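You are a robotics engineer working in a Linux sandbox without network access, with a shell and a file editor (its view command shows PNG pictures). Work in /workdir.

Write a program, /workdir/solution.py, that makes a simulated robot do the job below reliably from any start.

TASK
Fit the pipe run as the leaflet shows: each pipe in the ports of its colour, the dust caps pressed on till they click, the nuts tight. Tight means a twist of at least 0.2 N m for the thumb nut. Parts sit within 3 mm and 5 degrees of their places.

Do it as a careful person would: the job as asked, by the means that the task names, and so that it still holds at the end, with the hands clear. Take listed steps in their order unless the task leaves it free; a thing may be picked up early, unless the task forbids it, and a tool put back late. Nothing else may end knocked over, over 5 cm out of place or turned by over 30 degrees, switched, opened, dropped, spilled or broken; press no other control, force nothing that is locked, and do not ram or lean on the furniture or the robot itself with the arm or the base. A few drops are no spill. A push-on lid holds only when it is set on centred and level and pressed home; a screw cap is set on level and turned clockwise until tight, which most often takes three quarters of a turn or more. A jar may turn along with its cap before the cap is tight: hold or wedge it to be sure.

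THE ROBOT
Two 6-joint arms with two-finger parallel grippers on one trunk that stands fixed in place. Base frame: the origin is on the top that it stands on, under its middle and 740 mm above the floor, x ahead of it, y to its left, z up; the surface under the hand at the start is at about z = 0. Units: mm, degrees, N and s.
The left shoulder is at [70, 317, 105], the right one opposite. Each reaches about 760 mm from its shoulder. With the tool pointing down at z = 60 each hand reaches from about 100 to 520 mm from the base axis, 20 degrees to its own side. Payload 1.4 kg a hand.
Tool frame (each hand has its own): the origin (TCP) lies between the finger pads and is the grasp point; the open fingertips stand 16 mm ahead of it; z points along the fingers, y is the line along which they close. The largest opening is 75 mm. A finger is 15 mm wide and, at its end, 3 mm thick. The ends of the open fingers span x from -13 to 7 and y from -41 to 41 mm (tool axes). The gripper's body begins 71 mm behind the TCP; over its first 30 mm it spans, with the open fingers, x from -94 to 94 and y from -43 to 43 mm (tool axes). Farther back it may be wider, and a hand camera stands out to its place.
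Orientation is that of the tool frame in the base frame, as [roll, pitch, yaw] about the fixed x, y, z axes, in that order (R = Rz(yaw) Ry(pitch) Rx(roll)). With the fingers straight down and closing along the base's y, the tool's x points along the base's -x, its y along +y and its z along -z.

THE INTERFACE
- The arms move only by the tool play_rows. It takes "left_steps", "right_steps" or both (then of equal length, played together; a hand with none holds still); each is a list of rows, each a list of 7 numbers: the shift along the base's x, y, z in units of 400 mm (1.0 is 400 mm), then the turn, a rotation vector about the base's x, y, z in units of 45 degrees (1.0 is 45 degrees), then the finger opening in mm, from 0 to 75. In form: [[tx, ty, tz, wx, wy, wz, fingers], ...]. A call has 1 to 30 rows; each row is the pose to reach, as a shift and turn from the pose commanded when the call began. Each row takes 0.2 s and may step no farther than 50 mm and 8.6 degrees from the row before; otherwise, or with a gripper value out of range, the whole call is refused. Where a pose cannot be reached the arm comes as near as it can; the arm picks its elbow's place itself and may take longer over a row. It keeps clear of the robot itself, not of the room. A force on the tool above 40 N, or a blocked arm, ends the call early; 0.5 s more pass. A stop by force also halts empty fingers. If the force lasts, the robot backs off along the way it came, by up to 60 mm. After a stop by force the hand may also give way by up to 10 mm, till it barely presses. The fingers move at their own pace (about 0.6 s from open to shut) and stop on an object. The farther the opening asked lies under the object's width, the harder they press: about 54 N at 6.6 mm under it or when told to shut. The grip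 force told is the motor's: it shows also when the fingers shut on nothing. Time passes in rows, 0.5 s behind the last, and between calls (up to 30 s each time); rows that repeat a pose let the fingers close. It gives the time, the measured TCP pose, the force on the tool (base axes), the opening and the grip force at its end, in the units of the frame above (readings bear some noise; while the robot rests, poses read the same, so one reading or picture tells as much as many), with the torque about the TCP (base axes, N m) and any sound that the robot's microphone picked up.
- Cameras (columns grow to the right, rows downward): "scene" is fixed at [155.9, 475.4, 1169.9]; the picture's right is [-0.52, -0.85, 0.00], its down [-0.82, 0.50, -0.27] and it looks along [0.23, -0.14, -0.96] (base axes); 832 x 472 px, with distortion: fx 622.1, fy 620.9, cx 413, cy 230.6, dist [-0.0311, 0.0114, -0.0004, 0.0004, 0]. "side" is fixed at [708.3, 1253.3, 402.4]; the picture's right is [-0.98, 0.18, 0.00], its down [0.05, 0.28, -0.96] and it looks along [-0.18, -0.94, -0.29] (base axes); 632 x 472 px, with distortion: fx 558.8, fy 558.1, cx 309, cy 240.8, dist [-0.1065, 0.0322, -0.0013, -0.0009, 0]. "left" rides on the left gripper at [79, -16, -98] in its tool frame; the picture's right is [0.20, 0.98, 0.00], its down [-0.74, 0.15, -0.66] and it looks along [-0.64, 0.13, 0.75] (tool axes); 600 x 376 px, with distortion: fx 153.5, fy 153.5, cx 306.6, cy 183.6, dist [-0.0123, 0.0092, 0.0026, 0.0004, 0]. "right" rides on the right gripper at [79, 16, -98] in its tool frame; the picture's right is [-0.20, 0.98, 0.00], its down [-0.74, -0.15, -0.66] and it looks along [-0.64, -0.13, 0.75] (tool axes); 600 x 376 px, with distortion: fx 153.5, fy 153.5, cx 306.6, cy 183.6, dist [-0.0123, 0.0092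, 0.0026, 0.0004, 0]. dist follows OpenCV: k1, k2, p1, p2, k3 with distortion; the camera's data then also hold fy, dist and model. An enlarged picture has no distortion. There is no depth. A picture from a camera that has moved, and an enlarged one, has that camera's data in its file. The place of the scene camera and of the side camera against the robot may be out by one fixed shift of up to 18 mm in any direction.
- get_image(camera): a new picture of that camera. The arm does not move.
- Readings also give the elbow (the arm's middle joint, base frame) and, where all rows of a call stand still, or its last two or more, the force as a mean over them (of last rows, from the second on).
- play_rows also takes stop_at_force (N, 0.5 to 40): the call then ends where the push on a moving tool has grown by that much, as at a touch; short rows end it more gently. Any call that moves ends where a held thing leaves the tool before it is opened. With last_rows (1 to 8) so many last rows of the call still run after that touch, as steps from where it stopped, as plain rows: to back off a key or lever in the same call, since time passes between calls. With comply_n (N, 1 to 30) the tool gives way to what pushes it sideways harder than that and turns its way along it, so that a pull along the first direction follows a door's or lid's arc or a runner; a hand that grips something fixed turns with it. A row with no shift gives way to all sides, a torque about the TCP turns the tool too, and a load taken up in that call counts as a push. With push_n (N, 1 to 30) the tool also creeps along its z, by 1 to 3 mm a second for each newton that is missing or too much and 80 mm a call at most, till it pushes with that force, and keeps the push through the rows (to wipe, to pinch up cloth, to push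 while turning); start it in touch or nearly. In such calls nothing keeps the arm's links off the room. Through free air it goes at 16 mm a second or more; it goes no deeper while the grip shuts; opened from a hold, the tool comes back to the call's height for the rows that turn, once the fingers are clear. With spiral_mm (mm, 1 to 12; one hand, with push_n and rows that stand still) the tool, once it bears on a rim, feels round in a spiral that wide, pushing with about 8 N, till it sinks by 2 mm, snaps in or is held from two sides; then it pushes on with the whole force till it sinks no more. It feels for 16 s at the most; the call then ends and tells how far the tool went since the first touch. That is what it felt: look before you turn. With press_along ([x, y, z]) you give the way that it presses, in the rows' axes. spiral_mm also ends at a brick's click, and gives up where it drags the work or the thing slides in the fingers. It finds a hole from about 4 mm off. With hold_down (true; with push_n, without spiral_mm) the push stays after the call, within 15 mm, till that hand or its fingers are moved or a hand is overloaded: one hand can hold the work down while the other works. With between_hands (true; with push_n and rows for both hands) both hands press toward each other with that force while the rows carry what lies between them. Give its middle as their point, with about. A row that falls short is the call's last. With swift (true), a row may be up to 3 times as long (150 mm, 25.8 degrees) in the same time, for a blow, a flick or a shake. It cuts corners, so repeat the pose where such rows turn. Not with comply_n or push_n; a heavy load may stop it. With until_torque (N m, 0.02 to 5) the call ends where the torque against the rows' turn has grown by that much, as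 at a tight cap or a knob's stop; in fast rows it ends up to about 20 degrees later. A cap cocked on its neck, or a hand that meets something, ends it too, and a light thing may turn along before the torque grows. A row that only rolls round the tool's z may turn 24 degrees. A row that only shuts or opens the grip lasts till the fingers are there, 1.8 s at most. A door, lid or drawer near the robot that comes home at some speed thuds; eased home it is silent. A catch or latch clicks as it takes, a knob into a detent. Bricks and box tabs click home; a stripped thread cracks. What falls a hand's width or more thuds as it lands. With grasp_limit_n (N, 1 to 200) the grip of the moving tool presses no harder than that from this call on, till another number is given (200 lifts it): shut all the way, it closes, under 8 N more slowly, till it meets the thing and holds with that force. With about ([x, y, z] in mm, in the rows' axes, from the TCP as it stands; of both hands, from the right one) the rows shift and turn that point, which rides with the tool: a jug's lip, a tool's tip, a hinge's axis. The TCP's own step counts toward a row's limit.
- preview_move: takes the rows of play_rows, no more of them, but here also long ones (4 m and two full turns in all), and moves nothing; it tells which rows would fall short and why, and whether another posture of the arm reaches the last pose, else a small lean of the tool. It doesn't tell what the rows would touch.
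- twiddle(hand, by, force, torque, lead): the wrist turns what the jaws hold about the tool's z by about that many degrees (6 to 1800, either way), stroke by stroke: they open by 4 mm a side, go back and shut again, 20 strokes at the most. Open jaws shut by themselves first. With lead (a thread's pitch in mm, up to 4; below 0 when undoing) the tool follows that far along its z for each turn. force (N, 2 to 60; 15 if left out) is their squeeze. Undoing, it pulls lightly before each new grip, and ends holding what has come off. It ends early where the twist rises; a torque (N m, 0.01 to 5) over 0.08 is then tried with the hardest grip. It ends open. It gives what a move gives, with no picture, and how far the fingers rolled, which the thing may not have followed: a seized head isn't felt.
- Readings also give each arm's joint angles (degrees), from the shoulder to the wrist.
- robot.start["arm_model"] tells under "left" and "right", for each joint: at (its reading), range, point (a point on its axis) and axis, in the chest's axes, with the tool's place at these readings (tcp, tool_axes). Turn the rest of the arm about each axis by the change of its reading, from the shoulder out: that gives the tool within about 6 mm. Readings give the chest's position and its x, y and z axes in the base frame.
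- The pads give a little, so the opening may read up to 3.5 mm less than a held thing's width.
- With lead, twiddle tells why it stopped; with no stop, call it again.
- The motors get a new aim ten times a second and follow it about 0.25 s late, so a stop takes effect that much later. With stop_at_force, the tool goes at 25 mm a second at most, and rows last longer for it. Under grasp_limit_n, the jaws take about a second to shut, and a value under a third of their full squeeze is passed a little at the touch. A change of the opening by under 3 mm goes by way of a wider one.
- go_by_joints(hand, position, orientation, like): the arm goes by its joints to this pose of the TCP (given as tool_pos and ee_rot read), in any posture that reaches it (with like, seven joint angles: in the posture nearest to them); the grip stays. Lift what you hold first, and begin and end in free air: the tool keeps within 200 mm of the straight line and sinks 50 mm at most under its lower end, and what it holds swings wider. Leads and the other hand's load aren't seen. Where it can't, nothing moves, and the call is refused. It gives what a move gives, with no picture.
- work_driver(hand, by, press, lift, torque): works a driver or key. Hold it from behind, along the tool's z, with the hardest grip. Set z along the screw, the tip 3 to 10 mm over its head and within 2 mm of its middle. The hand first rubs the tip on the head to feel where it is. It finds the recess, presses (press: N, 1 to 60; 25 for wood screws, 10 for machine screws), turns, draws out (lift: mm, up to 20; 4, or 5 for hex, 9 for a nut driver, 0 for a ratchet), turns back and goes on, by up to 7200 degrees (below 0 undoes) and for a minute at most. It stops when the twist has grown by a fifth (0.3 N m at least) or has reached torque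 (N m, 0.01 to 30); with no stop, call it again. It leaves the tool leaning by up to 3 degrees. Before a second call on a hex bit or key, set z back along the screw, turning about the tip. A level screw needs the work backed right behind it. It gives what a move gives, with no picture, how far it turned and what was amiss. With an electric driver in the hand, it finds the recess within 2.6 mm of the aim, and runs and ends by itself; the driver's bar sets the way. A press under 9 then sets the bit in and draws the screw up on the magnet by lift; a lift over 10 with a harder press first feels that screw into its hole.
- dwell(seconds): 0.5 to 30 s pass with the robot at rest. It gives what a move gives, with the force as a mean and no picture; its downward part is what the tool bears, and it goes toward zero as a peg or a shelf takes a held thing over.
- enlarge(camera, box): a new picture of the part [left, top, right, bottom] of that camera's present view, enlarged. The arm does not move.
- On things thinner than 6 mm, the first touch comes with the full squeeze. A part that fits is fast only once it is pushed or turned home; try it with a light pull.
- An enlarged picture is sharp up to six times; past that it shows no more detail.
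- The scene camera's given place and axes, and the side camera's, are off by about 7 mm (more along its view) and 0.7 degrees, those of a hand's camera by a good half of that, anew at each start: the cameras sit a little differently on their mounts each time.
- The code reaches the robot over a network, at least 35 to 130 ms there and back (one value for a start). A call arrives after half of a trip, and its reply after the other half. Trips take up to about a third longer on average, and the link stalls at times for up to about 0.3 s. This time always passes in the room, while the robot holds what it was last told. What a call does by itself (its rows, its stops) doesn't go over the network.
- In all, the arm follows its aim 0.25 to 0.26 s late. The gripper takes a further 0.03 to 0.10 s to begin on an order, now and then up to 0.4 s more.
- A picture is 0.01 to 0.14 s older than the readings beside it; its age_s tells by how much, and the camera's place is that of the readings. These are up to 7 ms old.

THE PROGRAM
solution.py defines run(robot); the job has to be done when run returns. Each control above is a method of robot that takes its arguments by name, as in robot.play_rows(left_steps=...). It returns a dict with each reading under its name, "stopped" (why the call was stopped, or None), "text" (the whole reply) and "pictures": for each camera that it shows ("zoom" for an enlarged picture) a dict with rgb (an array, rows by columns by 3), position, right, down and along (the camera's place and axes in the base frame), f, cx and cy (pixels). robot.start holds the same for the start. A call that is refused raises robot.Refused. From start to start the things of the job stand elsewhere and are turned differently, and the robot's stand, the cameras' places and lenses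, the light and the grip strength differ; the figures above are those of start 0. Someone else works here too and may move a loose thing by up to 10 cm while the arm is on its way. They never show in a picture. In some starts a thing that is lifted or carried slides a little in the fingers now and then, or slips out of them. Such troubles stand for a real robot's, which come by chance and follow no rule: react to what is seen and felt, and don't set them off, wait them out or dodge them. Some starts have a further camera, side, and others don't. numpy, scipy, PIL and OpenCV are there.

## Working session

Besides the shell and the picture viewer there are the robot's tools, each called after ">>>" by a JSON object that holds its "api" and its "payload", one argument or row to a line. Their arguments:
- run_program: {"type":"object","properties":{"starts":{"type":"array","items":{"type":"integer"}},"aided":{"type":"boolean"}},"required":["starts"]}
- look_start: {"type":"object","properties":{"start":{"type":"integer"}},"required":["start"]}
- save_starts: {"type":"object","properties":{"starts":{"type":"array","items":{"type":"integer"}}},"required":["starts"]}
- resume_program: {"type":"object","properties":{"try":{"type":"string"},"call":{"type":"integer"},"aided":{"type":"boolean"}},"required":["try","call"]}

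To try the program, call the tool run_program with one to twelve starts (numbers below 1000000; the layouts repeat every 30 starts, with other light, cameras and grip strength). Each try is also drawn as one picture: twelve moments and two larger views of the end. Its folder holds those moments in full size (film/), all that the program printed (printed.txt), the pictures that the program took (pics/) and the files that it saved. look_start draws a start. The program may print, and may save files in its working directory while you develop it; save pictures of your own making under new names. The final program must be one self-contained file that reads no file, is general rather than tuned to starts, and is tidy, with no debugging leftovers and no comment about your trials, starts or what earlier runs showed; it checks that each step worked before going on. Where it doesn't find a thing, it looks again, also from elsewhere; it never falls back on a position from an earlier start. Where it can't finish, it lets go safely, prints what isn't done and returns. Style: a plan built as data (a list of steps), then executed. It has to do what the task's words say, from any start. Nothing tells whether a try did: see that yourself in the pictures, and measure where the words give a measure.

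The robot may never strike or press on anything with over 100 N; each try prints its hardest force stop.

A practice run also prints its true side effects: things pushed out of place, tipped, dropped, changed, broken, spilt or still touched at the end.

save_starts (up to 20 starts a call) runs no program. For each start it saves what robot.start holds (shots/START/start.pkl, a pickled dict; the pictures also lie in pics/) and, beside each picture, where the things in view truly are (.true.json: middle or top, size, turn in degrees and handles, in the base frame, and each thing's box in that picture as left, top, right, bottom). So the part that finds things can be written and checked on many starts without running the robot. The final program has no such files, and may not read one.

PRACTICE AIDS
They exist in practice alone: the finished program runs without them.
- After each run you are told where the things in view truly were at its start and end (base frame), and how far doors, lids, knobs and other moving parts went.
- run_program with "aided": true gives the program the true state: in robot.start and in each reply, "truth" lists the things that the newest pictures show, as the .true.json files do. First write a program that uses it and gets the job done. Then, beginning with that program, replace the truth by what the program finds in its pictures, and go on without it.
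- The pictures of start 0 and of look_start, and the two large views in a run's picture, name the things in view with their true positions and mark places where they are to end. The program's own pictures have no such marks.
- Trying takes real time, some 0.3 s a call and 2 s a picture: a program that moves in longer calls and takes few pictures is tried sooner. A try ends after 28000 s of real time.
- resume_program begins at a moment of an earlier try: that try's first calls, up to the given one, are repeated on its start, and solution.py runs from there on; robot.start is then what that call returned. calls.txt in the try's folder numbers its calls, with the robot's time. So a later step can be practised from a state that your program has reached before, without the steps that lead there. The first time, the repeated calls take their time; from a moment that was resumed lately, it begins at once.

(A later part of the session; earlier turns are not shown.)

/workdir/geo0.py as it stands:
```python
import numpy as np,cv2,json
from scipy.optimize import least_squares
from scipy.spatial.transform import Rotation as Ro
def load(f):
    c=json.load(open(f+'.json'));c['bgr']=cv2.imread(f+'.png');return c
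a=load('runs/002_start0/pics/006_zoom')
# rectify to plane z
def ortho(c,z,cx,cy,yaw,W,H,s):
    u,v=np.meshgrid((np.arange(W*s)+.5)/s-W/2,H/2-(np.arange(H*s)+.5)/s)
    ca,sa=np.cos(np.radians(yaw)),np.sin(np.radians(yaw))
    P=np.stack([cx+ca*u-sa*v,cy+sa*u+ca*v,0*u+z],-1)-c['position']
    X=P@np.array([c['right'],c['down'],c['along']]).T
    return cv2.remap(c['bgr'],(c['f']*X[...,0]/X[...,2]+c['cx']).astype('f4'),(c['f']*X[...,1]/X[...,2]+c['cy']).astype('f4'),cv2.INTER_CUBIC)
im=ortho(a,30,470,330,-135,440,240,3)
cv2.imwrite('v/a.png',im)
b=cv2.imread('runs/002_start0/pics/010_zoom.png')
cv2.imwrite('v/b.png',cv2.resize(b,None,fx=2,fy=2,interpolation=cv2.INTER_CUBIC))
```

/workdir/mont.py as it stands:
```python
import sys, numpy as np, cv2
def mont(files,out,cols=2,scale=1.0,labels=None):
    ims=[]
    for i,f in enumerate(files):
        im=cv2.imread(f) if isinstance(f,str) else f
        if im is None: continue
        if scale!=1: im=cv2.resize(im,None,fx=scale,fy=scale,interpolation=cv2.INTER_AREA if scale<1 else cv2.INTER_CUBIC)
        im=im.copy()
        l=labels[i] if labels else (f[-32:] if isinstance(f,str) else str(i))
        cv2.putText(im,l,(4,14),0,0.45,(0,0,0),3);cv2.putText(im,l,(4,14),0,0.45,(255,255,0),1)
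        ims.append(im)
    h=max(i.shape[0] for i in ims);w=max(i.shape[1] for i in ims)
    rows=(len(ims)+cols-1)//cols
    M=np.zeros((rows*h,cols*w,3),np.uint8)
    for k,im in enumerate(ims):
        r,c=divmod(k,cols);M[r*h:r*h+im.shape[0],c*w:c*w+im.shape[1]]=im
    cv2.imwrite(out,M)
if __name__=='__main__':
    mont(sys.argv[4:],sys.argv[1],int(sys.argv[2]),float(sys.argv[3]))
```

View /workdir/v/a.png

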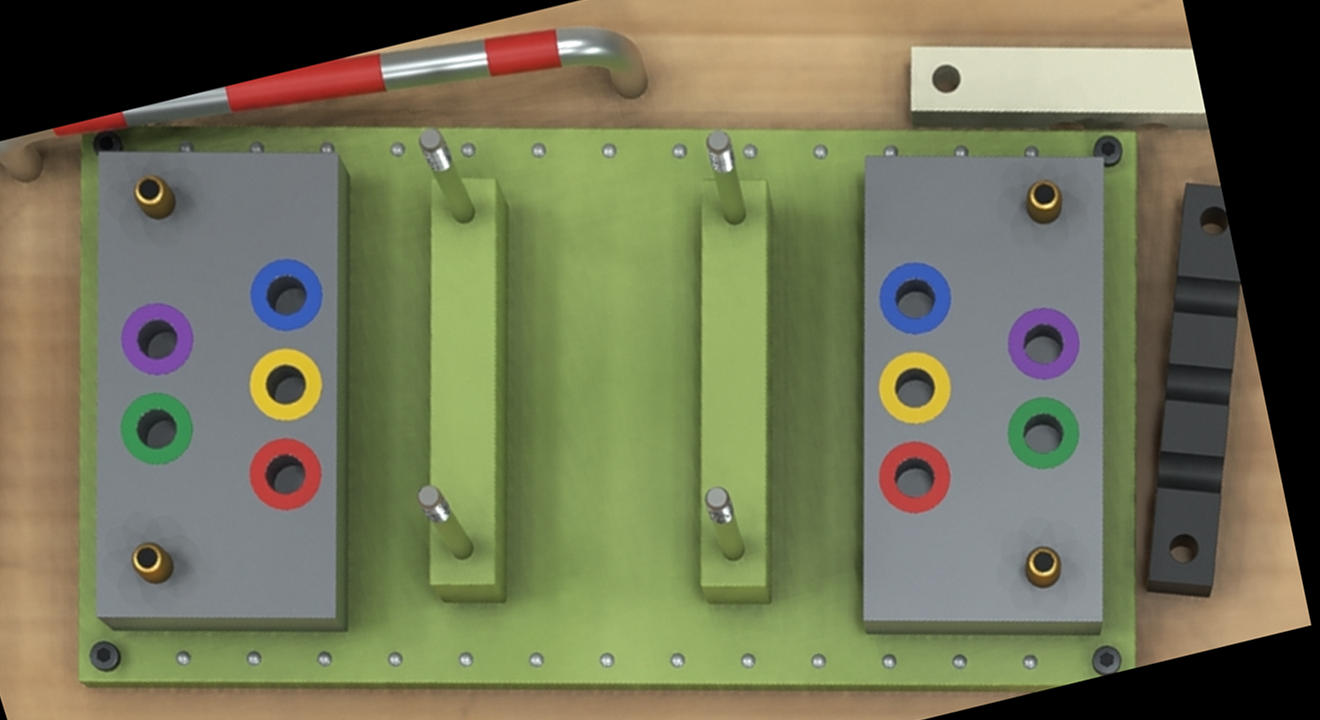

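View /workdir/v/b.png

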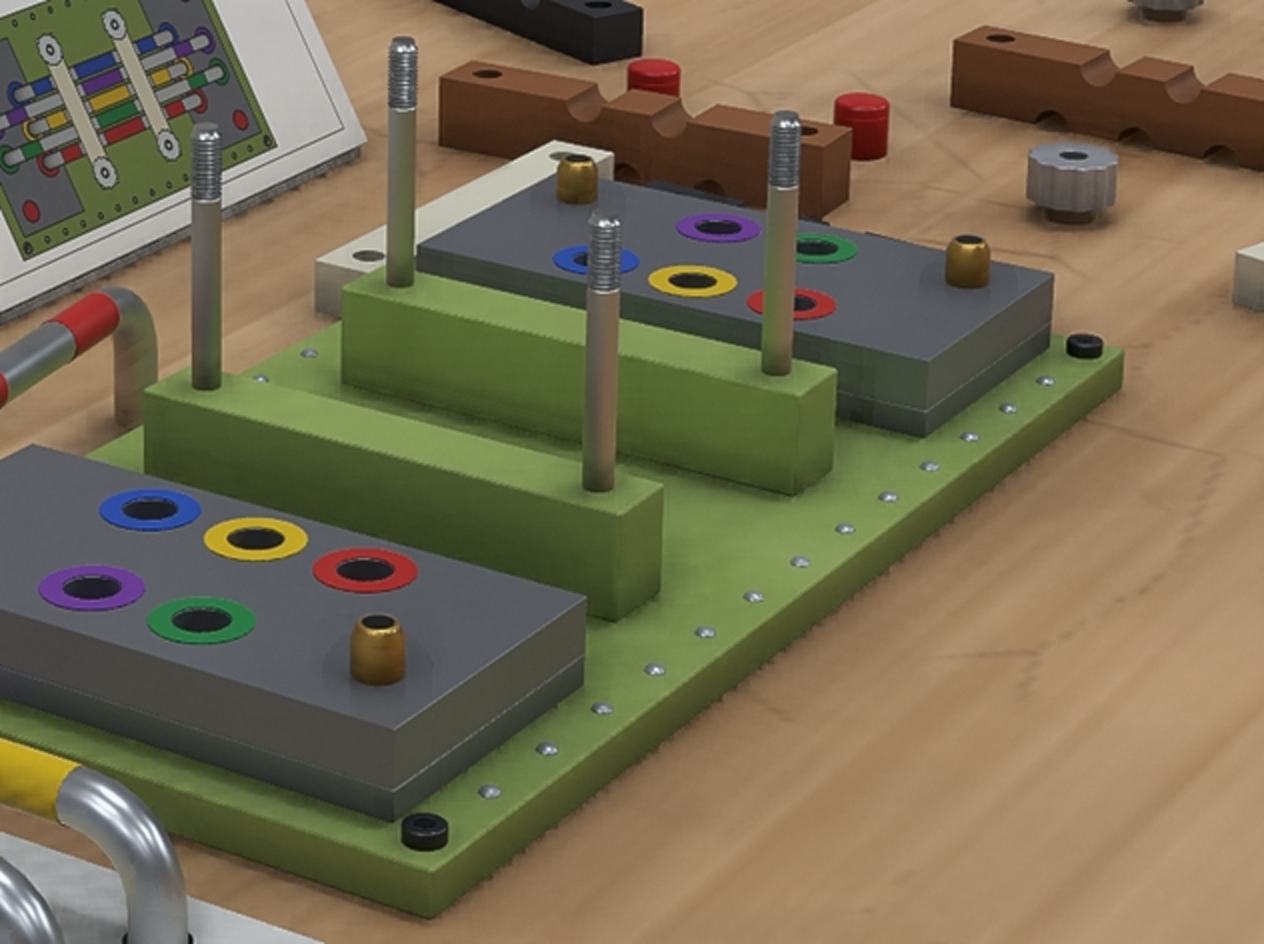

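```bash
cd /workdir; cat >> geo0.py <<'EOF'
b=load('runs/002_start0/pics/010_zoom')
def topx(u,v):
    u=(u+.5)/3-220;v=120-(v+.5)/3;ca,sa=np.cos(np.radians(-135)),np.sin(np.radians(-135))
    P=np.array([470+ca*u-sa*v,330+sa*u+ca*v,30])-a['position'];X=np.array([a['right'],a['down'],a['along']])@P
    return X[:2]/X[2]
def sidex(u,v): return np.array([((u+.5)/2-.5-b['cx'])/b['f'],((v+.5)/2-.5-b['cy'])/b['f']])
names=dict(xs=105,xl=148,p=30,zp=30,sx=45,sy=56,zs=110,zt=90,zd=38,nx=148,ny=61,zn=44,xi=88,xo=168,yb=78,zb=10,zm=16,dx=11,dy=68,px=180,py=95)
def pts(g):
    T=[];S=[]
    for (u,v),P in [((286,294.5),(-g['xs'],g['p'])),((286,384),(-g['xs'],0)),((285.5,473.5),(-g['xs'],-g['p'])),((157,339),(-g['xl'],g['p']/2)),((156.5,428),(-g['xl'],-g['p']/2)),((915,298),(g['xs'],g['p'])),((915,387.5),(g['xs'],0)),((914.5,477),(g['xs'],-g['p'])),((1044,343.5),(g['xl'],g['p']/2)),((1043.5,432.5),(g['xl'],-g['p']/2)),((98,152),(-g['xo'],g['yb'])),((337,154),(-g['xi'],g['yb'])),((334,618),(-g['xi'],-g['yb'])),((96,617),(-g['xo'],-g['yb'])),((865,156),(g['xi'],g['yb'])),((1104,157),(g['xo'],g['yb'])),((1102,621),(g['xo'],-g['yb'])),((863,620),(g['xi'],-g['yb']))]:
        T.append((topx(u,v),(*P,g['zp'])))
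    for (u,v),P in [((431,140),(-1,1)),((428,495),(-1,-1)),((719,142),(1,1)),((717,497),(1,-1))]: T.append((topx(u,v),(P[0]*g['sx'],P[1]*g['sy'],g['zs'])))
    for (u,v),P in [((150,190),(-1,1)),((148,557),(-1,-1)),((1044,195),(1,1)),((1043,561),(1,-1))]: T.append((topx(u,v),(P[0]*g['nx'],P[1]*g['ny'],g['zn'])))
    T+=[(topx(430,585),(-g['sx']-g['dx'],-g['dy'],g['zd'])),(topx(495,585),(-g['sx']+g['dx'],-g['dy'],g['zd'])),(topx(496,180),(-g['sx']+g['dx'],g['dy'],g['zd'])),(topx(701,586),(g['sx']-g['dx'],-g['dy'],g['zd'])),(topx(767,181),(g['sx']+g['dx'],g['dy'],g['zd'])),(topx(79,680),(-g['px'],-g['py'],g['zb'])),(topx(1136,131),(g['px'],g['py'],g['zb']))]
    for (u,v),P in [((150,510),(-g['xs'],g['p'])),((256,539),(-g['xs'],0)),((365,570),(-g['xs'],-g['p'])),((92,588),(-g['xl'],g['p']/2)),((201,620),(-g['xl'],-g['p']/2)),((596,259),(g['xs'],g['p'])),((692,281),(g['xs'],0)),((792,303),(g['xs'],-g['p'])),((718,228),(g['xl'],g['p']/2)),((815,247),(g['xl'],-g['p']/2)),((395,729),(-g['xo'],-g['yb'])),((586,597),(-g['xi'],-g['yb'])),((32,445),(-g['xi'],g['yb'])),((927,361),(g['xi'],-g['yb'])),((1054,273),(g['xo'],-g['yb']))]:
        S.append((sidex(u,v),(*P,g['zp'])))
    for z,L in (('zs',[(206,128),(604,218),(402,41),(785,116)]),('zd',[(206,385),(599,486),(400,283),(777,371)]),('zt',[(206,198),(603,289),(402,106),(783,187)])):
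        for (u,v),P in zip(L,[(-1,1),(-1,-1),(1,1),(1,-1)]): S.append((sidex(u,v),(P[0]*g['sx'],P[1]*g['sy'],g[z])))
    for (u,v),P in [((378,622),(-1,-1)),((969,240),(1,-1)),((577,159),(1,1))]: S.append((sidex(u,v),(P[0]*g['nx'],P[1]*g['ny'],g['zn'])))
    S+=[(sidex(392,818),(-g['xo'],-g['yb'],g['zb'])),(sidex(394,792),(-g['xo'],-g['yb'],g['zm'])),(sidex(616,512),(-g['sx']-g['dx'],-g['dy'],g['zd'])),(sidex(662,488),(-g['sx']+g['dx'],-g['dy'],g['zd'])),(sidex(145,391),(-g['sx']-g['dx'],g['dy'],g['zd'])),(sidex(614,619),(-g['sx']-g['dx'],-g['dy'],g['zb'])),(sidex(431,871),(-g['px'],-g['py'],g['zb'])),(sidex(430,919),(-g['px'],-g['py'],0)),(sidex(1124,350),(g['px'],-g['py'],g['zb'])),(sidex(1122,388),(g['px'],-g['py'],0))]
    return T,S
F=Ro.from_euler('z',-135,degrees=True).as_matrix();F0=np.array([480,340,0.])
def res(x):
    g=dict(zip(names,x[12:]));r=[]
    for c,O,y in zip((a,b),pts(g),(x[:6],x[6:12])):
        R=Ro.from_rotvec(y[:3]/100).as_matrix()@np.array([c['right'],c['down'],c['along']])
        X=(np.array([o[1] for o in O])@F.T+F0-c['position']-y[3:])@R.T
        r.append((c['f']*(X[:,:2]/X[:,2:]-np.array([o[0] for o in O]))).ravel())
    return np.concatenate(r+[[100*(g['xl']-g['xs']-43),100*(g['sy']-56)*0]])
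s=least_squares(res,np.r_[np.zeros(12),list(names.values())])
print(np.std(s.fun),s.x[:12].round(2),{k:round(float(v),2) for k,v in zip(names,s.x[12:])})
EOF
python3 geo0.py
```

```text
0.5442883858476132 [-1.21 -0.88  0.56 -4.06  5.75  0.88 -0.54  0.65  0.3   2.82 -2.99  7.3 ] {'xs': 104.84, 'xl': 147.84, 'p': 29.98, 'zp': 33.49, 'sx': 44.97, 'sy': 55.94, 'zs': 106.49, 'zt': 88.57, 'zd': 39.03, 'nx': 147.54, 'ny': 60.84, 'zn': 45.35, 'xi': 88.1, 'xo': 167.5, 'yb': 77.76, 'zb': 11.92, 'zm': 18.87, 'dx': 10.58, 'dy': 67.41, 'px': 179.27, 'py': 94.71}
```

```bash
mkdir -p /workdir/src; cd /workdir
cat > src/a_geom.py <<'EOF'
import numpy as np
import cv2
from scipy import ndimage
from scipy.spatial.transform import Rotation

UP = np.array([0.0, 0.0, 1.0])


# ---------------------------------------------------------------- geometry

def unit(v):
    v = np.asarray(v, float)
    return v / np.maximum(np.linalg.norm(v, axis=-1, keepdims=True), 1e-9)


def turn(vector):
    """Rotation matrix of a rotation vector in degrees."""
    return cv2.Rodrigues(np.radians(np.asarray(vector, float)))[0]


def turn_of(R):
    """Rotation vector of a rotation matrix, in degrees."""
    return Rotation.from_matrix(R).as_rotvec(degrees=True)


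def pose(p=(0, 0, 0), R=None):
    T = np.eye(4)
    T[:3, 3] = p
    if R is not None:
        T[:3, :3] = R
    return T


def flat_pose(x, y, z, yaw):
    return pose((x, y, z), turn((0, 0, yaw)))


def inv(T):
    return pose(-T[:3, :3].T @ T[:3, 3], T[:3, :3].T)


def place(T, points):
    return np.asarray(points, float) @ T[:3, :3].T + T[:3, 3]


def nudge(d):
    """The pose of a small shift (mm) and turn (degrees)."""
    return pose(d[:3], turn(d[3:6]))


def nudge_of(T):
    return np.r_[T[:3, 3], turn_of(T[:3, :3])]


def yaw_of(T):
    return np.degrees(np.arctan2(T[1, 0], T[0, 0]))


def tilt_of(T):
    return np.degrees(np.arccos(np.clip(T[2, 2], -1, 1)))


def wrap(angle, period=360.0):
    return (angle + period / 2) % period - period / 2


# ---------------------------------------------------------------- the arms' kinematics

SIDE = {"left": 1.0, "right": -1.0}
UPPER_ARM, FOREARM, FOREARM_BEND, WRIST_LINK = 264.0, 252.24, 13.76, 74.0
SHOULDER_OUT, SHOULDER_UP = 20.0, 105.0
TCP_FROM_WRIST = np.array([44.0, 0.0, 166.3])
TOOL_DOWN = np.diag([-1.0, 1.0, -1.0])
JOINT_LOW = np.array([-148.0, -88.0, 2.0, -88.0, -88.0, -118.0])
JOINT_HIGH = np.array([148.0, 118.0, 175.0, 88.0, 88.0, 118.0])


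def arm_foot(hand):
    return np.array([60.0, 300.0 * SIDE[hand], 0.0])


def joints_of(hand, reading):
    """Six joint angles with the same sense for both arms."""
    a, s = reading, -SIDE[hand]
    return np.array([s * a[0], a[1], a[3], a[4], s * (90.0 - a[5]), -s * a[6]])


def chain(hand, q):
    """The tool's pose, and each joint's place and axis."""
    R = turn((0, 0, q[0]))
    side = R[:, 1]
    shoulder = arm_foot(hand) + R @ (SHOULDER_OUT, 0.0, SHOULDER_UP)
    elbow = shoulder + R @ turn((0, q[1], 0)) @ (0.0, 0.0, UPPER_ARM)
    knuckle = elbow + R @ turn((0, q[1] + q[2] - FOREARM_BEND, 0)) @ (0.0, 0.0, FOREARM)
    R = R @ turn((0, q[1] + q[2] + q[3] - 180.0, 0))
    wrist = knuckle - WRIST_LINK * R[:, 2]
    swing = R[:, 0]
    R = R @ turn((q[4], 0, 0))
    roll = R[:, 2]
    R = R @ turn((0, 0, q[5])) @ TOOL_DOWN
    places = np.array([arm_foot(hand), shoulder, elbow, knuckle, wrist, wrist])
    return pose(wrist + R @ TCP_FROM_WRIST, R), places, np.array([UP, side, side, side, swing, roll])


def forward(hand, q):
    return chain(hand, q)[0]


def inverse(hand, T):
    """Joint angles for a tool pose, elbow up, or None where the arm is too short."""
    R = T[:3, :3]
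    w = T[:3, 3] - R @ TCP_FROM_WRIST - arm_foot(hand)
    base = np.degrees(np.arctan2(w[1], w[0]))
    M = turn((0, 0, -base)) @ R @ TOOL_DOWN
    swing = np.degrees(np.arcsin(np.clip(-M[1, 2], -1, 1)))
    pitch = np.arctan2(M[0, 2], M[2, 2])
    roll = np.degrees(np.arctan2(M[1, 0], M[1, 1]))
    out = np.hypot(w[0], w[1]) + WRIST_LINK * np.sin(pitch) - SHOULDER_OUT
    up = w[2] + WRIST_LINK * np.cos(pitch) - SHOULDER_UP
    cosine = (out ** 2 + up ** 2 - UPPER_ARM ** 2 - FOREARM ** 2) / (2 * UPPER_ARM * FOREARM)
    if abs(cosine) > 1:
        return None
    bend = np.arccos(cosine)
    lean = np.degrees(np.arctan2(out, up) - np.arctan2(FOREARM * np.sin(bend), UPPER_ARM + FOREARM * cosine))
    elbow = np.degrees(bend) + FOREARM_BEND
    return np.array([base, lean, elbow, np.degrees(pitch) + 180.0 - lean - elbow, swing, roll])


def jacobian(hand, q):
    """Shift (mm) and turn (degrees) of the tool, in base axes, for one degree of each joint."""
    T, places, axes = chain(hand, q)
    return np.vstack([np.radians(np.cross(axes, T[:3, 3] - places)).T, axes.T])
EOF
python3 - <<'EOF'
import pickle,sys
exec(open('src/a_geom.py').read())
np.set_printoptions(precision=2,suppress=True,linewidth=200)
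log=pickle.load(open('runs/003_start1/log.pkl','rb'))
S=[pickle.load(open(f'shots/{s}/start.pkl','rb')) for s in (0,2,14)]
for h,r in [('left',l[0]) for l in log]+[(h,s) for s in S for h in SIDE]:
    q=joints_of(h,r[h+'_joint angles']);T=forward(h,q)
    Tr=pose(r[h+'_tool_pos'],Rotation.from_euler('xyz',r[h+'_ee_rot'],degrees=True).as_matrix())
    print(h,q,nudge_of(inv(T)@Tr),inverse(h,Tr)-q)
for r,p in log[:3]:
    h='left';Tr=pose(r[h+'_tool_pos'],Rotation.from_euler('xyz',r[h+'_ee_rot'],degrees=True).as_matrix())
    C=pose(p['position'],np.array([p['right'],p['down'],p['along']]).T)
    print((inv(Tr)@C).round(4).tolist())
EOF
```

```text
left [-0.8 22.9 71.1 86.7 -0.5  0.8] [ 0.03 -0.2   0.22  0.01  0.09 -0.  ] [-0.03  0.08 -0.04  0.06 -0.01  0.03]
left [-9.1 23.  70.4 87.2 -0.5  7.7] [-0.1  -0.31  0.5  -0.02  0.04 -0.  ] [-0.05  0.05  0.05 -0.06  0.01  0.05]
left [-10.3  14.   81.3  85.9  -0.6   9.9] [-0.35  0.31 -0.29  0.02 -0.09  0.  ] [ 0.06 -0.   -0.08 -0.    0.   -0.07]
left [-26.   20.1  72.8  85.9  -0.7  24.4] [-0.18 -0.16 -0.3  -0.03 -0.1   0.  ] [-0.04 -0.   -0.08  0.01  0.07  0.04]
left [ 6.5 13.5 81.8 85.4  0.2 -4.7] [ 0.04 -0.05  0.08 -0.06 -0.01 -0.  ] [-0.04 -0.03  0.05 -0.04  0.06  0.04]
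left [-4.6 10.5 85.7 85.  -0.1 47. ] [-0.04 -0.08 -0.5   0.11  0.01  0.01] [ 0.04 -0.03 -0.07  0.03 -0.08 -0.05]
left [-3.7  3.4 93.4 84.2 -0.1 90.8] [-0.33 -0.18  0.3  -0.1   0.01  0.  ] [ 0.08  0.12 -0.05  0.03 -0.01 -0.08]
left [-21.9   7.3  89.3  84.   -0.4 101.1] [-0.22 -0.18  0.23 -0.03 -0.08 -0.1 ] [ 0.01  0.05 -0.02  0.02  0.07  0.09]
left [ 6.9 11.5 84.1 84.   0.4 -4.2] [ 0.08 -0.3   0.13  0.03 -0.03 -0.  ] [-0.04 -0.05  0.09 -0.06 -0.03  0.04]
left [ -0.2   4.4  92.4  84.1   0.3 -77. ] [-0.09  0.06 -0.2  -0.01  0.01 -0.01] [-0.02  0.02 -0.06  0.04  0.01  0.02]
left [-15.7  11.4  84.   83.9  -0.2 -32.3] [ 0.21  0.09  0.25  0.    0.1  -0.1 ] [0.02 0.05 0.01 0.02 0.05 0.08]
left [-11.5   6.6  82.4  74.4   3.    9. ] [ 0.41 -0.15  0.28  0.02  0.06  0.09] [-0.03 -0.03  0.12 -0.03 -0.02 -0.06]
left [-12.2  -5.8  87.4  61.3   7.1   9.9] [ 0.03  0.18 -0.2  -0.05 -0.03  0.04] [-0.01 -0.04  0.01  0.01  0.06 -0.04]
left [-33.8  21.1  63.2  85.9  26.1  30.7] [-0.17  0.35 -0.41 -0.02 -0.1  -0.09] [ 0.   -0.09  0.01 -0.01  0.07  0.05]
left [ 20.    7.4  81.5  75.2 -24.  -13.4] [-0.13  0.2   0.09  0.02 -0.01 -0.1 ] [ 0.04  0.05 -0.02 -0.01 -0.04  0.05]
left [-6.9 19.7 72.4 84.3 -3.2  6. ] [-0.12 -0.08  0.18  0.04  0.05 -0.  ] [ 0.01  0.07 -0.05  0.02 -0.05 -0.01]
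left [ 60.6  22.6  80.1  77.2   0.3 -60. ] [ 0.08  0.04 -0.14 -0.06 -0.01 -0.1 ] [ 0.01 -0.04  0.03 -0.04  0.02  0.09]
right [ 11.    3.9 100.3  76.    0.7 -10.9] [ 0.45  0.27  0.02 -0.05  0.07  0.  ] [ 0.03 -0.03  0.05  0.04  0.06 -0.03]
left [-0.5 24.8 78.4 77.  -0.5  0.8] [-0.1  -0.38  0.29  0.    0.09 -0.  ] [-0.06  0.12 -0.09  0.06 -0.    0.06]
right [-78.5  16.1  86.5  77.2   0.   77.6] [ 0.13 -0.31  0.02  0.    0.04 -0.  ] [-0.01  0.07 -0.07  0.01 -0.04  0.01]
left [-0.6 24.8 76.2 79.4 -0.6  0.9] [-0.33  0.16 -0.28  0.01 -0.11  0.  ] [ 0.03 -0.03 -0.04 -0.04 -0.   -0.03]
right [-52.6   3.3 101.4  76.   -0.6  52. ] [ 0.   -0.11 -0.16 -0.02 -0.    0.01] [-0.02  0.03 -0.07  0.05  0.01  0.02]
[[0.201, -0.7403, -0.6415, 79.5914], [0.9796, 0.1518, 0.1318, -15.4642], [-0.0002, -0.655, 0.7556, -98.9672], [0.0, 0.0, 0.0, 1.0]]
[[0.2066, -0.7371, -0.6434, 79.2419], [0.9784, 0.1561, 0.1354, -17.0029], [0.0006, -0.6575, 0.7535, -99.023], [0.0, 0.0, 0.0, 1.0]]
[[0.203, -0.7368, -0.6447, 79.4714], [0.9792, 0.1528, 0.1338, -16.127], [-0.0001, -0.6585, 0.7525, -98.2471], [0.0, 0.0, 0.0, 1.0]]
```

```bash
cd /workdir; python3 - <<'EOF'
import pickle,sys
exec(open('src/a_geom.py').read())
np.set_printoptions(precision=4,suppress=True,linewidth=200)
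for h in SIDE:
  M=[]
  for s in range(20):
    r=pickle.load(open(f'shots/{s}/start.pkl','rb'));p=r['pictures'][h]
    m=r['arm_model'][h]
    Tr=pose(r[h+'_tool_pos'],np.array(m['tool_axes']).T)
    C=pose(p['position'],np.array([p['right'],p['down'],p['along']]).T)
    M.append(inv(Tr)@C)
    if h=='left':print(s,p['cx'],p['cy'],p['f'],p['fy'],p['dist'],r['pictures']['right']['cx'])
  print(np.mean(M,0),np.std(M,0))
EOF
python3 - <<'EOF'
import cv2,numpy as np
from mont import mont
ims=[]
for s in (0,2,5,7,10,12,15,17):
    im=cv2.imread(f'/workdir/shots/{s}/pics/000_right.png')[130:340,150:480]
    ims.append(np.clip(255*(im/255.)**0.55,0,255).astype('u1'))
mont(ims,'/workdir/v/a.png',4,1.3)
EOF
```

```text
0 306.6 183.6 153.5 153.5 [-0.0123  0.0092  0.0026  0.0004  0.    ] 306.6
1 306.6 183.6 153.5 153.5 [-0.0123  0.0092  0.0026  0.0004  0.    ] 306.6
2 306.6 183.6 153.5 153.5 [-0.0123  0.0092  0.0026  0.0004  0.    ] 306.6
3 306.6 183.6 153.5 153.5 [-0.0123  0.0092  0.0026  0.0004  0.    ] 306.6
4 306.6 183.6 153.5 153.5 [-0.0123  0.0092  0.0026  0.0004  0.    ] 306.6
5 306.6 183.6 153.5 153.5 [-0.0123  0.0092  0.0026  0.0004  0.    ] 306.6
6 306.6 183.6 153.5 153.5 [-0.0123  0.0092  0.0026  0.0004  0.    ] 306.6
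7 306.6 183.6 153.5 153.5 [-0.0123  0.0092  0.0026  0.0004  0.    ] 306.6
8 306.6 183.6 153.5 153.5 [-0.0123  0.0092  0.0026  0.0004  0.    ] 306.6
9 306.6 183.6 153.5 153.5 [-0.0123  0.0092  0.0026  0.0004  0.    ] 306.6
10 306.6 183.6 153.5 153.5 [-0.0123  0.0092  0.0026  0.0004  0.    ] 306.6
11 306.6 183.6 153.5 153.5 [-0.0123  0.0092  0.0026  0.0004  0.    ] 306.6
12 306.6 183.6 153.5 153.5 [-0.0123  0.0092  0.0026  0.0004  0.    ] 306.6
13 306.6 183.6 153.5 153.5 [-0.0123  0.0092  0.0026  0.0004  0.    ] 306.6
14 306.6 183.6 153.5 153.5 [-0.0123  0.0092  0.0026  0.0004  0.    ] 306.6
15 306.6 183.6 153.5 153.5 [-0.0123  0.0092  0.0026  0.0004  0.    ] 306.6
16 306.6 183.6 153.5 153.5 [-0.0123  0.0092  0.0026  0.0004  0.    ] 306.6
17 306.6 183.6 153.5 153.5 [-0.0123  0.0092  0.0026  0.0004  0.    ] 306.6
18 306.6 183.6 153.5 153.5 [-0.0123  0.0092  0.0026  0.0004  0.    ] 306.6
19 306.6 183.6 153.5 153.5 [-0.0123  0.0092  0.0026  0.0004  0.    ] 306.6
[[  0.2026  -0.7385  -0.6431  78.7192]
 [  0.9792   0.1528   0.133  -16.3837]
 [  0.      -0.6567   0.7541 -98.6143]
 [  0.       0.       0.       1.    ]] [[0.0007 0.0006 0.0008 0.4191]
 [0.0001 0.0007 0.001  0.5054]
 [0.001  0.0007 0.0007 0.1703]
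 [0.     0.     0.     0.    ]]
[[ -0.2032  -0.7384  -0.643   78.5363]
 [  0.9791  -0.1533  -0.1334  16.3102]
 [ -0.      -0.6567   0.7542 -98.3257]
 [  0.       0.       0.       1.    ]] [[0.0006 0.0007 0.0007 0.3762]
 [0.0001 0.0006 0.0009 0.3516]
 [0.0009 0.0007 0.0006 0.1562]
 [0.     0.     0.     0.    ]]
```

View /workdir/v/a.png

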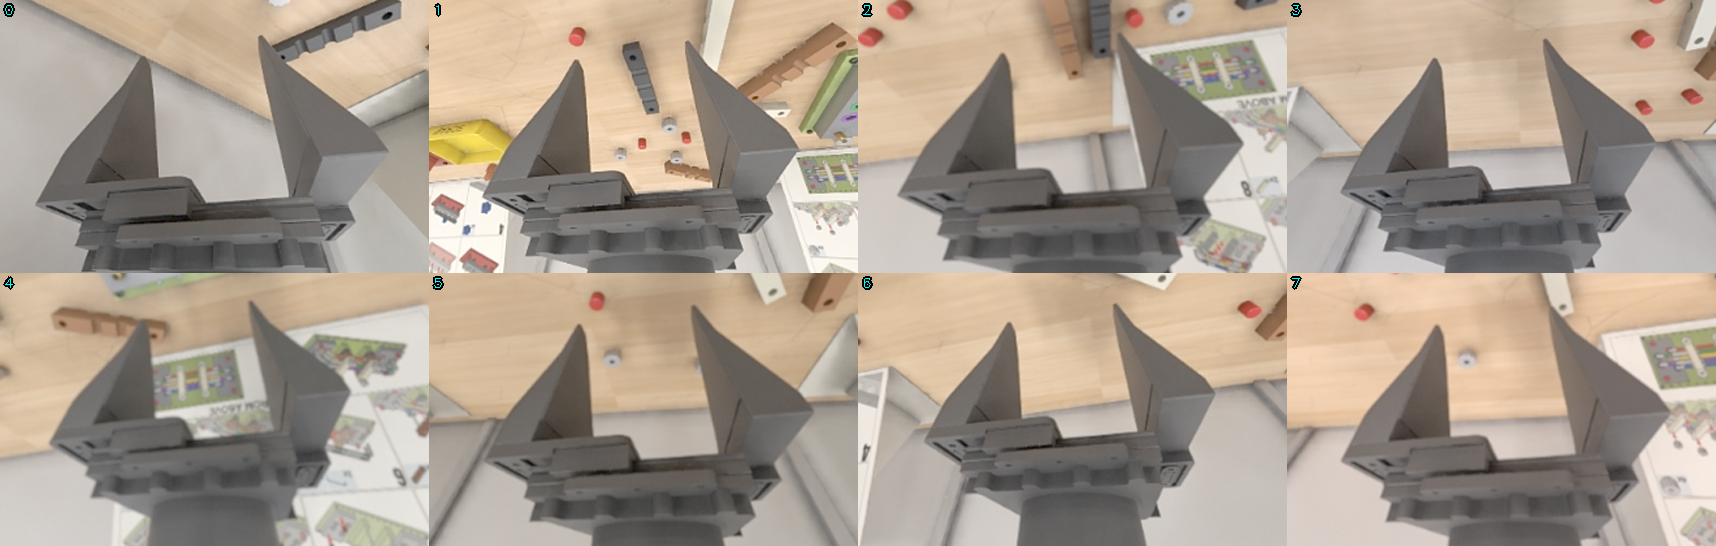

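```bash
cd /workdir; python3 - <<'EOF'
import cv2,numpy as np
def px(f,pts):
    im=cv2.imread(f)[...,::-1].astype(float)
    for n,(u,v) in pts.items(): print('  ',n,im[v-2:v+3,u-2:u+3].mean((0,1)).round())
print('scene');px('runs/002_start0/pics/006_zoom.png',dict(table=(200,420),grey=(200,280),green=(420,230),ped=(340,200),blue=(246,110),yellow=(230,162),red=(215,214),purple=(160,117),gring=(145,170),hole=(230,175),cream=(760,110),black=(790,320),brass=(118,272)))
px('runs/002_start0/pics/008_zoom.png',dict(table=(650,200),brown=(560,290),cap=(487,112),nut=(418,318),cream=(270,90)))
print('hand');px('runs/003_start1/pics/062_zoom.png',dict(table=(120,200),grey=(450,140),green=(560,180),blue=(495,123),yellow=(500,50),purple=(415,60),cream=(160,80),creamside=(190,90),black=(285,170),cap=(190,272),nut=(40,100),brown=(515,265),finger=(480,360),leaf=(400,300)))
EOF
cat > src/b_vision.py <<'EOF'


# ---------------------------------------------------------------- pictures

TABLE_RGB = np.array([196.0, 154.0, 112.0])


def colour_features(rgb):
    """Lightness and two opponent colours, in which contrast depends little on the light."""
    root = np.log(np.asarray(rgb, np.float32) + np.float32(25.0))
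    r, g, b = root[..., 0], root[..., 1], root[..., 2]
    return np.stack([(r + g + b) / 3, 1.5 * (r - g), 1.2 * ((r + g) / 2 - b)], -1).astype(np.float32)


class Picture:
    def __init__(self, data):
        self.rgb = np.asarray(data["rgb"])
        self.size = np.array(self.rgb.shape[1::-1])
        self.focal = np.array([data["f"], data.get("fy", data["f"])])
        self.centre = np.array([data["cx"], data["cy"]]) - 0.5
        self.dist = np.asarray(data.get("dist", np.zeros(5)), float)
        axes = np.array([data["right"], data["down"], data["along"]]).T
        self.given = pose(data["position"], Rotation.from_matrix(axes).as_matrix())
        self.features = colour_features(self.rgb)
        self.slopes = {}

    def pixels(self, points):
        """Pixels of points in the camera's frame; far outside for those out of view."""
        depth = points[..., 2]
        x, y = points[..., 0] / np.maximum(depth, 1e-3), points[..., 1] / np.maximum(depth, 1e-3)
        r2 = x * x + y * y
        if self.dist.any():
            k1, k2, p1, p2, k3 = self.dist
            s = np.minimum(r2, 7.0)
            gain = 1 + s * (k1 + s * (k2 + s * k3))
            x, y = x * gain + 2 * p1 * x * y + p2 * (s + 2 * x * x), y * gain + p1 * (s + 2 * y * y) + 2 * p2 * x * y
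        uv = np.stack([x, y], -1) * self.focal + self.centre
        return np.where(((depth > 1) & (r2 < 9))[..., None], uv, -1e4)

    def rays(self, uv):
        K = np.array([[self.focal[0], 0, self.centre[0]], [0, self.focal[1], self.centre[1]], [0, 0, 1]])
        xy = cv2.undistortPoints(np.asarray(uv, float).reshape(-1, 1, 2), K, self.dist).reshape(-1, 2)
        return np.c_[xy, np.ones(len(xy))]

    def inside(self, uv, margin=2.0):
        return ((uv >= margin) & (uv <= self.size - 1 - margin)).all(-1)

    def slope(self, blur):
        """Gradients of the features, scaled so that a sharp step reads as its height."""
        blur = 1.2 * 1.5 ** round(np.log(max(blur, 1.2) / 1.2) / np.log(1.5))
        if blur not in self.slopes:
            soft = cv2.GaussianBlur(self.features, (0, 0), blur)
            gain = 2.5 * np.hypot(blur, 1.0) / 8
            self.slopes[blur] = [cv2.Sobel(soft, cv2.CV_32F, a, 1 - a, scale=gain) for a in (1, 0)]
        return self.slopes[blur]


def sample(image, uv):
    """The image's values at an array of pixels that has two leading axes."""
    uv = uv.astype(np.float32)
    return cv2.remap(image, uv[..., 0], uv[..., 1], cv2.INTER_LINEAR, borderMode=cv2.BORDER_CONSTANT)


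# ---------------------------------------------------------------- solids

class Solid:
    """A convex piece of one colour. Its edges count in a fit by their trust, which may vary along them."""

    def __init__(self, colour, trust):
        self.colour = colour
        self.trust = trust if callable(trust) else lambda points: np.full(len(points), float(trust))


class Hull(Solid):
    def __init__(self, corners, colour=None, trust=0.0):
        super().__init__(colour, trust)
        self.corners = np.asarray(corners, float)
        hull = ConvexHull(self.corners)
        self.planes = np.unique(hull.equations.round(6), axis=0)
        self.middle = self.corners.mean(0)
        self.reach = np.linalg.norm(self.corners - self.middle, axis=1).max()
        on = np.abs(self.corners @ self.planes[:, :3].T + self.planes[:, 3]) < 1e-3
        points, tangents = [], []
        for i, j in zip(*np.nonzero(np.triu(on.astype(int) @ on.T >= 2, 1))):
            a, b = self.corners[i], self.corners[j]
            count = max(int(np.linalg.norm(b - a) / 1.5), 1)
            points.append(a + np.outer((np.arange(count) + 0.5) / count, b - a))
            tangents.append(np.tile(unit(b - a), (count, 1)))
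        self.edges = np.vstack(points), np.vstack(tangents)

    def outline(self, eye):
        return self.edges

    def hit(self, eye, rays):
        """How far along each ray it is met, and the normal there."""
        speed = rays @ self.planes[:, :3].T
        with np.errstate(divide="ignore", invalid="ignore"):
            t = -(self.planes[:, :3] @ eye + self.planes[:, 3]) / speed
        entry = np.where(speed < 0, t, -np.inf)
        near, far = entry.max(1), np.where(speed >= 0, t, np.inf).min(1)
        return np.where((near < far) & (near > 0), near, np.inf), self.planes[entry.argmax(1), :3]

    def distance(self, points):
        beyond = points @ self.planes[:, :3].T + self.planes[:, 3]
        return beyond.max(1)


def box(xs, ys, zs, colour=None, trust=0.0):
    return Hull([(x, y, z) for x in xs for y in ys for z in zs], colour, trust)


class Rod(Solid):
    """A cylinder from a to b. Only the listed ends (0 for a, 1 for b) show a rim."""

    def __init__(self, a, b, radius, colour=None, trust=0.0, rims=(0, 1)):
        super().__init__(colour, trust)
        self.a, self.b, self.radius, self.rims = np.asarray(a, float), np.asarray(b, float), radius, rims
        self.length, self.axis = np.linalg.norm(self.b - self.a), unit(self.b - self.a)
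        self.middle, self.reach = (self.a + self.b) / 2, np.hypot(radius, self.length / 2)

    def outline(self, eye):
        away = eye - self.a - self.axis * ((eye - self.a) @ self.axis) + 1e-6
        u = unit(away)
        v = np.cross(self.axis, u)
        angle = np.linspace(0, 2 * np.pi, int(max(24, 6 * self.radius)), endpoint=False)[:, None]
        points = [(self.a, self.b)[end] + self.radius * (u * np.cos(angle) + v * np.sin(angle)) for end in self.rims]
        tangents = [v * np.cos(angle) - u * np.sin(angle) for _ in self.rims]
        cosine = min(self.radius / np.linalg.norm(away), 1.0)
        along = self.a + np.outer(np.arange(0.75, self.length - 0.5, 1.0), self.axis)
        for sign in (-1, 1):
            points.append(along + self.radius * (u * cosine + sign * v * np.sqrt(1 - cosine ** 2)))
            tangents.append(np.tile(self.axis, (len(along), 1)))
        return np.vstack(points), np.vstack(tangents)

    def hit(self, eye, rays):
        start, speed = (eye - self.a) @ self.axis, rays @ self.axis
        o, d = eye - self.a - start * self.axis, rays - np.outer(speed, self.axis)
        a, b = (d * d).sum(1) + 1e-12, d @ o
        square = b * b - a * (o @ o - self.radius ** 2)
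        root = np.sqrt(np.maximum(square, 0))
        ends = (np.array([[0.0], [self.length]]) - start) / np.where(np.abs(speed) < 1e-9, 1e-9, speed)
        wall = (-b - root) / a
        near, far = np.maximum(wall, ends.min(0)), np.minimum((-b + root) / a, ends.max(0))
        normal = np.where((wall > ends.min(0))[:, None], (o + d * wall[:, None]) / self.radius,
                          -np.sign(speed)[:, None] * self.axis)
        return np.where((square > 0) & (near < far) & (near > 0), near, np.inf), normal

    def distance(self, points):
        along = (points - self.a) @ self.axis
        out = np.linalg.norm(points - self.a - np.outer(along, self.axis), axis=1) - self.radius
        past = np.maximum(-along, along - self.length)
        return np.where((out > 0) & (past > 0), np.hypot(out, past), np.maximum(out, past))


def post(x, y, low, high, radius, colour=None, trust=0.0, rims=(0, 1)):
    return Rod((x, y, low), (x, y, high), radius, colour, trust, rims)


def cast(scene, eye, rays):
    """Distance and expected features (not a number where unknown) along unit rays into a list of (solids, pose)."""
    with np.errstate(divide="ignore"):
        depth = np.where(rays[:, 2] < 0, -eye[2] / rays[:, 2], np.inf)
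    rgb = np.where(np.isfinite(depth)[:, None], TABLE_RGB, np.nan)
    for solids, T in scene:
        local_eye, local_rays = place(inv(T), eye), rays @ T[:3, :3]
        for solid in solids:
            to = solid.middle - local_eye
            near = np.nonzero(to @ to - (local_rays @ to) ** 2 < solid.reach ** 2)[0]
            if len(near):
                t, normal = solid.hit(local_eye, local_rays[near])
                first = t < depth[near]
                depth[near[first]] = t[first]
                light = 0.72 + 0.28 * (normal[first] @ T[2, :3])
                rgb[near[first]] = np.nan if solid.colour is None else np.outer(light, solid.colour)
    return depth, colour_features(rgb)


# ---------------------------------------------------------------- fitting a model to pictures

class Edges:
    """The edges of a body that one picture should show, with the contrast expected across each."""

    def __init__(self, picture, camera, solids, T, others, spacing=5.0):
        self.picture, self.view = picture, inv(camera)
        eye = camera[:3, 3]
        parts = [(s, *s.outline(place(inv(T), eye))) for s in solids]
        points, tangents = np.vstack([p[1] for p in parts]), np.vstack([p[2] for p in parts])
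        trust = np.concatenate([p[0].trust(p[1]) for p in parts])
        uv = picture.pixels(place(self.view @ T, points))
        keep = (trust > 0) & picture.inside(uv, 3)
        points, tangents, trust, uv = points[keep], tangents[keep], trust[keep], uv[keep]
        world = place(T, points)
        distance = np.linalg.norm(world - eye, axis=1)
        rays = (world - eye) / distance[:, None]
        along = unit(picture.pixels(place(self.view @ T, points + 0.05 * tangents)) - uv)
        normal = np.c_[along[:, 1], -along[:, 0]]
        across = unit(np.cross(tangents @ T[:3, :3].T, rays))
        across *= np.sign(((picture.pixels(place(self.view, world + 0.05 * across)) - uv) * normal).sum(1))[:, None]
        gap = np.maximum(0.6, 1.2 * distance / picture.focal[0])[:, None]
        scene = [(solids, T)] + list(others)
        beside = np.vstack([unit(world + k * across - eye) for k in (-0.03, 0.03, -gap, gap)])
        depth, colour = cast(scene, eye, beside)
        depth, colour = depth.reshape(4, -1), colour.reshape(4, -1, 3)
        seen = depth[:2].max(0) > distance - 0.6
        seen &= np.abs(((tangents @ T[:3, :3].T) * rays).sum(1)) < 0.97
        hidden = cast(others, eye, np.vstack([unit(world + k * across - eye) for k in (-2 * gap, 2 * gap)]))[0]
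        seen &= hidden.reshape(2, -1).min(0) > distance - 12
        contrast = colour[3] - colour[2]
        strength = np.linalg.norm(contrast, axis=1)
        seen &= ~(strength < 0.08)
        index = np.nonzero(seen)[0]
        cell = np.c_[uv[index] // spacing, np.round(2 * np.abs(normal[index, 0]))]
        index = index[np.unique(cell, axis=0, return_index=True)[1]] if len(index) else index
        self.points, self.normal, self.known = points[index], normal[index], np.isfinite(strength[index])
        self.contrast = np.nan_to_num(unit(contrast[index])).astype(np.float32)
        self.trust = trust[index] * np.where(self.known, np.clip(np.nan_to_num(strength[index]) / 0.4, 0.3, 1), 0.5)
        self.scale = picture.focal[0] / distance[index]

    def project(self, T):
        """Pixels of the edge points, and how they move with a nudge of the body in its own frame."""
        M = self.view @ T
        uv = self.picture.pixels(place(M, self.points))
        moves = [(self.picture.pixels(place(M @ step, self.points)) - uv) / 0.01 for step in SMALL_NUDGES]
        return uv, np.clip(np.stack(moves, -1), -500, 500)

    def response(self, uv, blur, rows=slice(None)):
        """How strongly the picture shows each expected edge at these pixels (edges by candidates)."""
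        gx, gy = self.picture.slope(blur)
        n = self.normal[rows, None, :].astype(np.float32)
        sx, sy = sample(gx, uv), sample(gy, uv)
        g, lateral = sx * n[..., :1] + sy * n[..., 1:], sx * n[..., 1:] - sy * n[..., :1]
        size = np.linalg.norm(g, axis=-1)
        signed = (g * self.contrast[rows, None, :]).sum(-1)
        value = np.where(self.known[rows, None], signed - 0.3 * (size - np.abs(signed)), size)
        return np.maximum(value - 0.5 * np.linalg.norm(lateral, axis=-1), 0)


SMALL_NUDGES = [nudge(0.01 * row) for row in np.eye(6)]


def firmness(response):
    return response ** 2 / (response ** 2 + 0.12 ** 2)


class Fit:
    def __init__(self, T, info, support, count):
        self.pose, self.info, self.support, self.count = T, info, support, count


def coarse_search(edges, T, root, keep):
    """The few nudges within about three sigmas at which the pictures show the edges best."""
    views = [(e, *e.project(T)) for e in edges]
    A = np.vstack([(J @ root).reshape(-1, 6) for _, _, J in views])
    _, spread, directions = np.linalg.svd(A / np.sqrt(len(A) / 2), full_matrices=False)
    step = max(1.5, spread[0] / 4, (spread[:3].prod() / 25) ** (1 / 3), spread[3] / 1.5)
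    axes = [np.arange(-int(3 * s / step), int(3 * s / step) + 1) * step / s for s in spread[:3]]
    grid = np.stack(np.meshgrid(*axes, indexing="ij"), -1)
    nudges = grid.reshape(-1, 3) @ directions[:3] @ root.T
    score, weight = np.zeros(len(nudges)), 0.0
    stride = max(1, len(A) // 500)
    for e, uv, J in views:
        rows = slice(None, None, stride)
        found = e.response(uv[rows, None, :] + np.einsum("nik,ck->nci", J[rows], nudges), 0.7 * step, rows)
        score += e.trust[rows] @ (found / (found + 0.25))
        weight += e.trust[rows].sum()
    score = score.reshape(grid.shape[:3]) / weight * (1 - 0.012 * (grid ** 2).sum(-1))
    peaks = np.nonzero((score == ndimage.maximum_filter(score, 3)).ravel() & (score.ravel() >= 0.7 * score.max()))[0]
    return nudges[peaks[np.argsort(-score.ravel()[peaks])[:keep]]], step


def refine(edges, T, guess, prior, width):
    """Draws the model's edges onto the nearest ones in the pictures."""
    for rounds in range(12):
        H, b, support, weight = np.zeros((6, 6)), np.zeros(6), 0.0, 0.0
        offsets = np.linspace(-2.5, 2.5, 21) * width
        for e in edges:
            uv, J = e.project(T)
            found = e.response(uv[:, None, :] + e.normal[:, None, :] * offsets[:, None], width / 2)
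            peak = (found[:, 1:-1] >= found[:, :-2]) & (found[:, 1:-1] > found[:, 2:])
            merit = peak * found[:, 1:-1] / (found[:, 1:-1] + 0.25) * np.exp(-0.25 * (offsets[1:-1] / width) ** 2)
            k, rows = merit.argmax(1) + 1, np.arange(len(uv))
            low, top, high = found[rows, k - 1], found[rows, k], found[rows, k + 1]
            miss = offsets[k] + 0.25 * width * np.clip(0.5 * (high - low) / (2 * top - low - high + 1e-6), -1, 1)
            w = e.trust * firmness(top) * (merit.max(1) > 0) / (1 + (miss / (0.8 * width)) ** 2) ** 2
            row = np.einsum("ni,nik->nk", e.normal, J)
            precision = w / (1.0 + (0.6 * e.scale) ** 2) / max(1.0, width / 2)
            H += row.T @ (row * precision[:, None])
            b += row.T @ (precision * miss)
            support, weight = support + w.sum(), weight + e.trust.sum()
        step = np.linalg.solve(H + prior, b - prior @ nudge_of(inv(guess) @ T))
        T = T @ nudge(step)
        if width <= 1.5 and step @ H @ step < 0.05:
            break
        width = max(1.5, 0.7 * width)
    return Fit(T, H, support / weight, weight)


def fit_body(pictures, camera, solids, guess, spread, others=(), tries=3, spacing=5.0):
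    """A body's pose from pictures by one camera. spread is the guess's covariance, as a nudge in its own frame."""
    def visible(T):
        edges = [Edges(p, camera, solids, T, others, spacing) for p in pictures]
        return [e for e in edges if len(e.points) > 3]

    edges, prior = visible(guess), np.linalg.inv(spread)
    if not edges:
        return Fit(guess, np.zeros((6, 6)), 0.0, 0.0)
    starts, step = coarse_search(edges, guess, np.linalg.cholesky(spread), tries)
    fits = []
    for start in starts:
        fit = refine(edges, guess @ nudge(start), guess, prior, 1.5 * step)
        again = visible(fit.pose)
        fits.append(refine(again, fit.pose, guess, prior, 2.0) if again else fit)

    def merit(fit):
        off = nudge_of(inv(guess) @ fit.pose)
        return fit.support * min(1.0, fit.count / 15) - 0.004 * off @ prior @ off
    return max(fits, key=merit)


def spread_of(*sigmas):
    return np.diag(np.square(np.asarray(sigmas, float)))


def carry_over(T):
    """Turns a nudge in the frame T into the same motion as a nudge in the frame that T is given in."""
    R, (x, y, z) = T[:3, :3], np.radians(T[:3, 3])
    return np.block([[R, np.array([[0, -z, y], [z, 0, -x], [-y, x, 0]]) @ R], [np.zeros((3, 3)), R]])
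EOF
sed -i 's/^from scipy.spatial.transform import Rotation/from scipy.spatial import ConvexHull\nfrom scipy.spatial.transform import Rotation/' src/a_geom.py
```

```text
scene
   table [188. 157. 116.]
   grey [126. 133. 137.]
   green [131. 155.  87.]
   ped [158. 183. 105.]
   blue [ 55.  92. 181.]
   yellow [222. 193.  51.]
   red [188.  64.  60.]
   purple [123.  74. 165.]
   gring [ 59. 144.  84.]
   hole [53. 55. 55.]
   cream [220. 221. 195.]
   black [46. 48. 49.]
   brass [101.  72.  33.]
   table [202. 171. 129.]
   brown [146. 102.  71.]
   cap [188.  54.  51.]
   nut [202. 211. 213.]
   cream [221. 221. 196.]
hand
   table [193. 148. 104.]
   grey [149. 147. 149.]
   green [104. 115.  69.]
   blue [ 80. 105. 181.]
   yellow [232. 196.  80.]
   purple [135.  84. 162.]
   cream [211. 200. 175.]
   creamside [104.  90.  70.]
   black [47. 46. 46.]
   cap [127.  29.  19.]
   nut [145. 142. 142.]
   brown [140.  90.  59.]
   finger [55. 52. 46.]
   leaf [173. 162. 151.]
```

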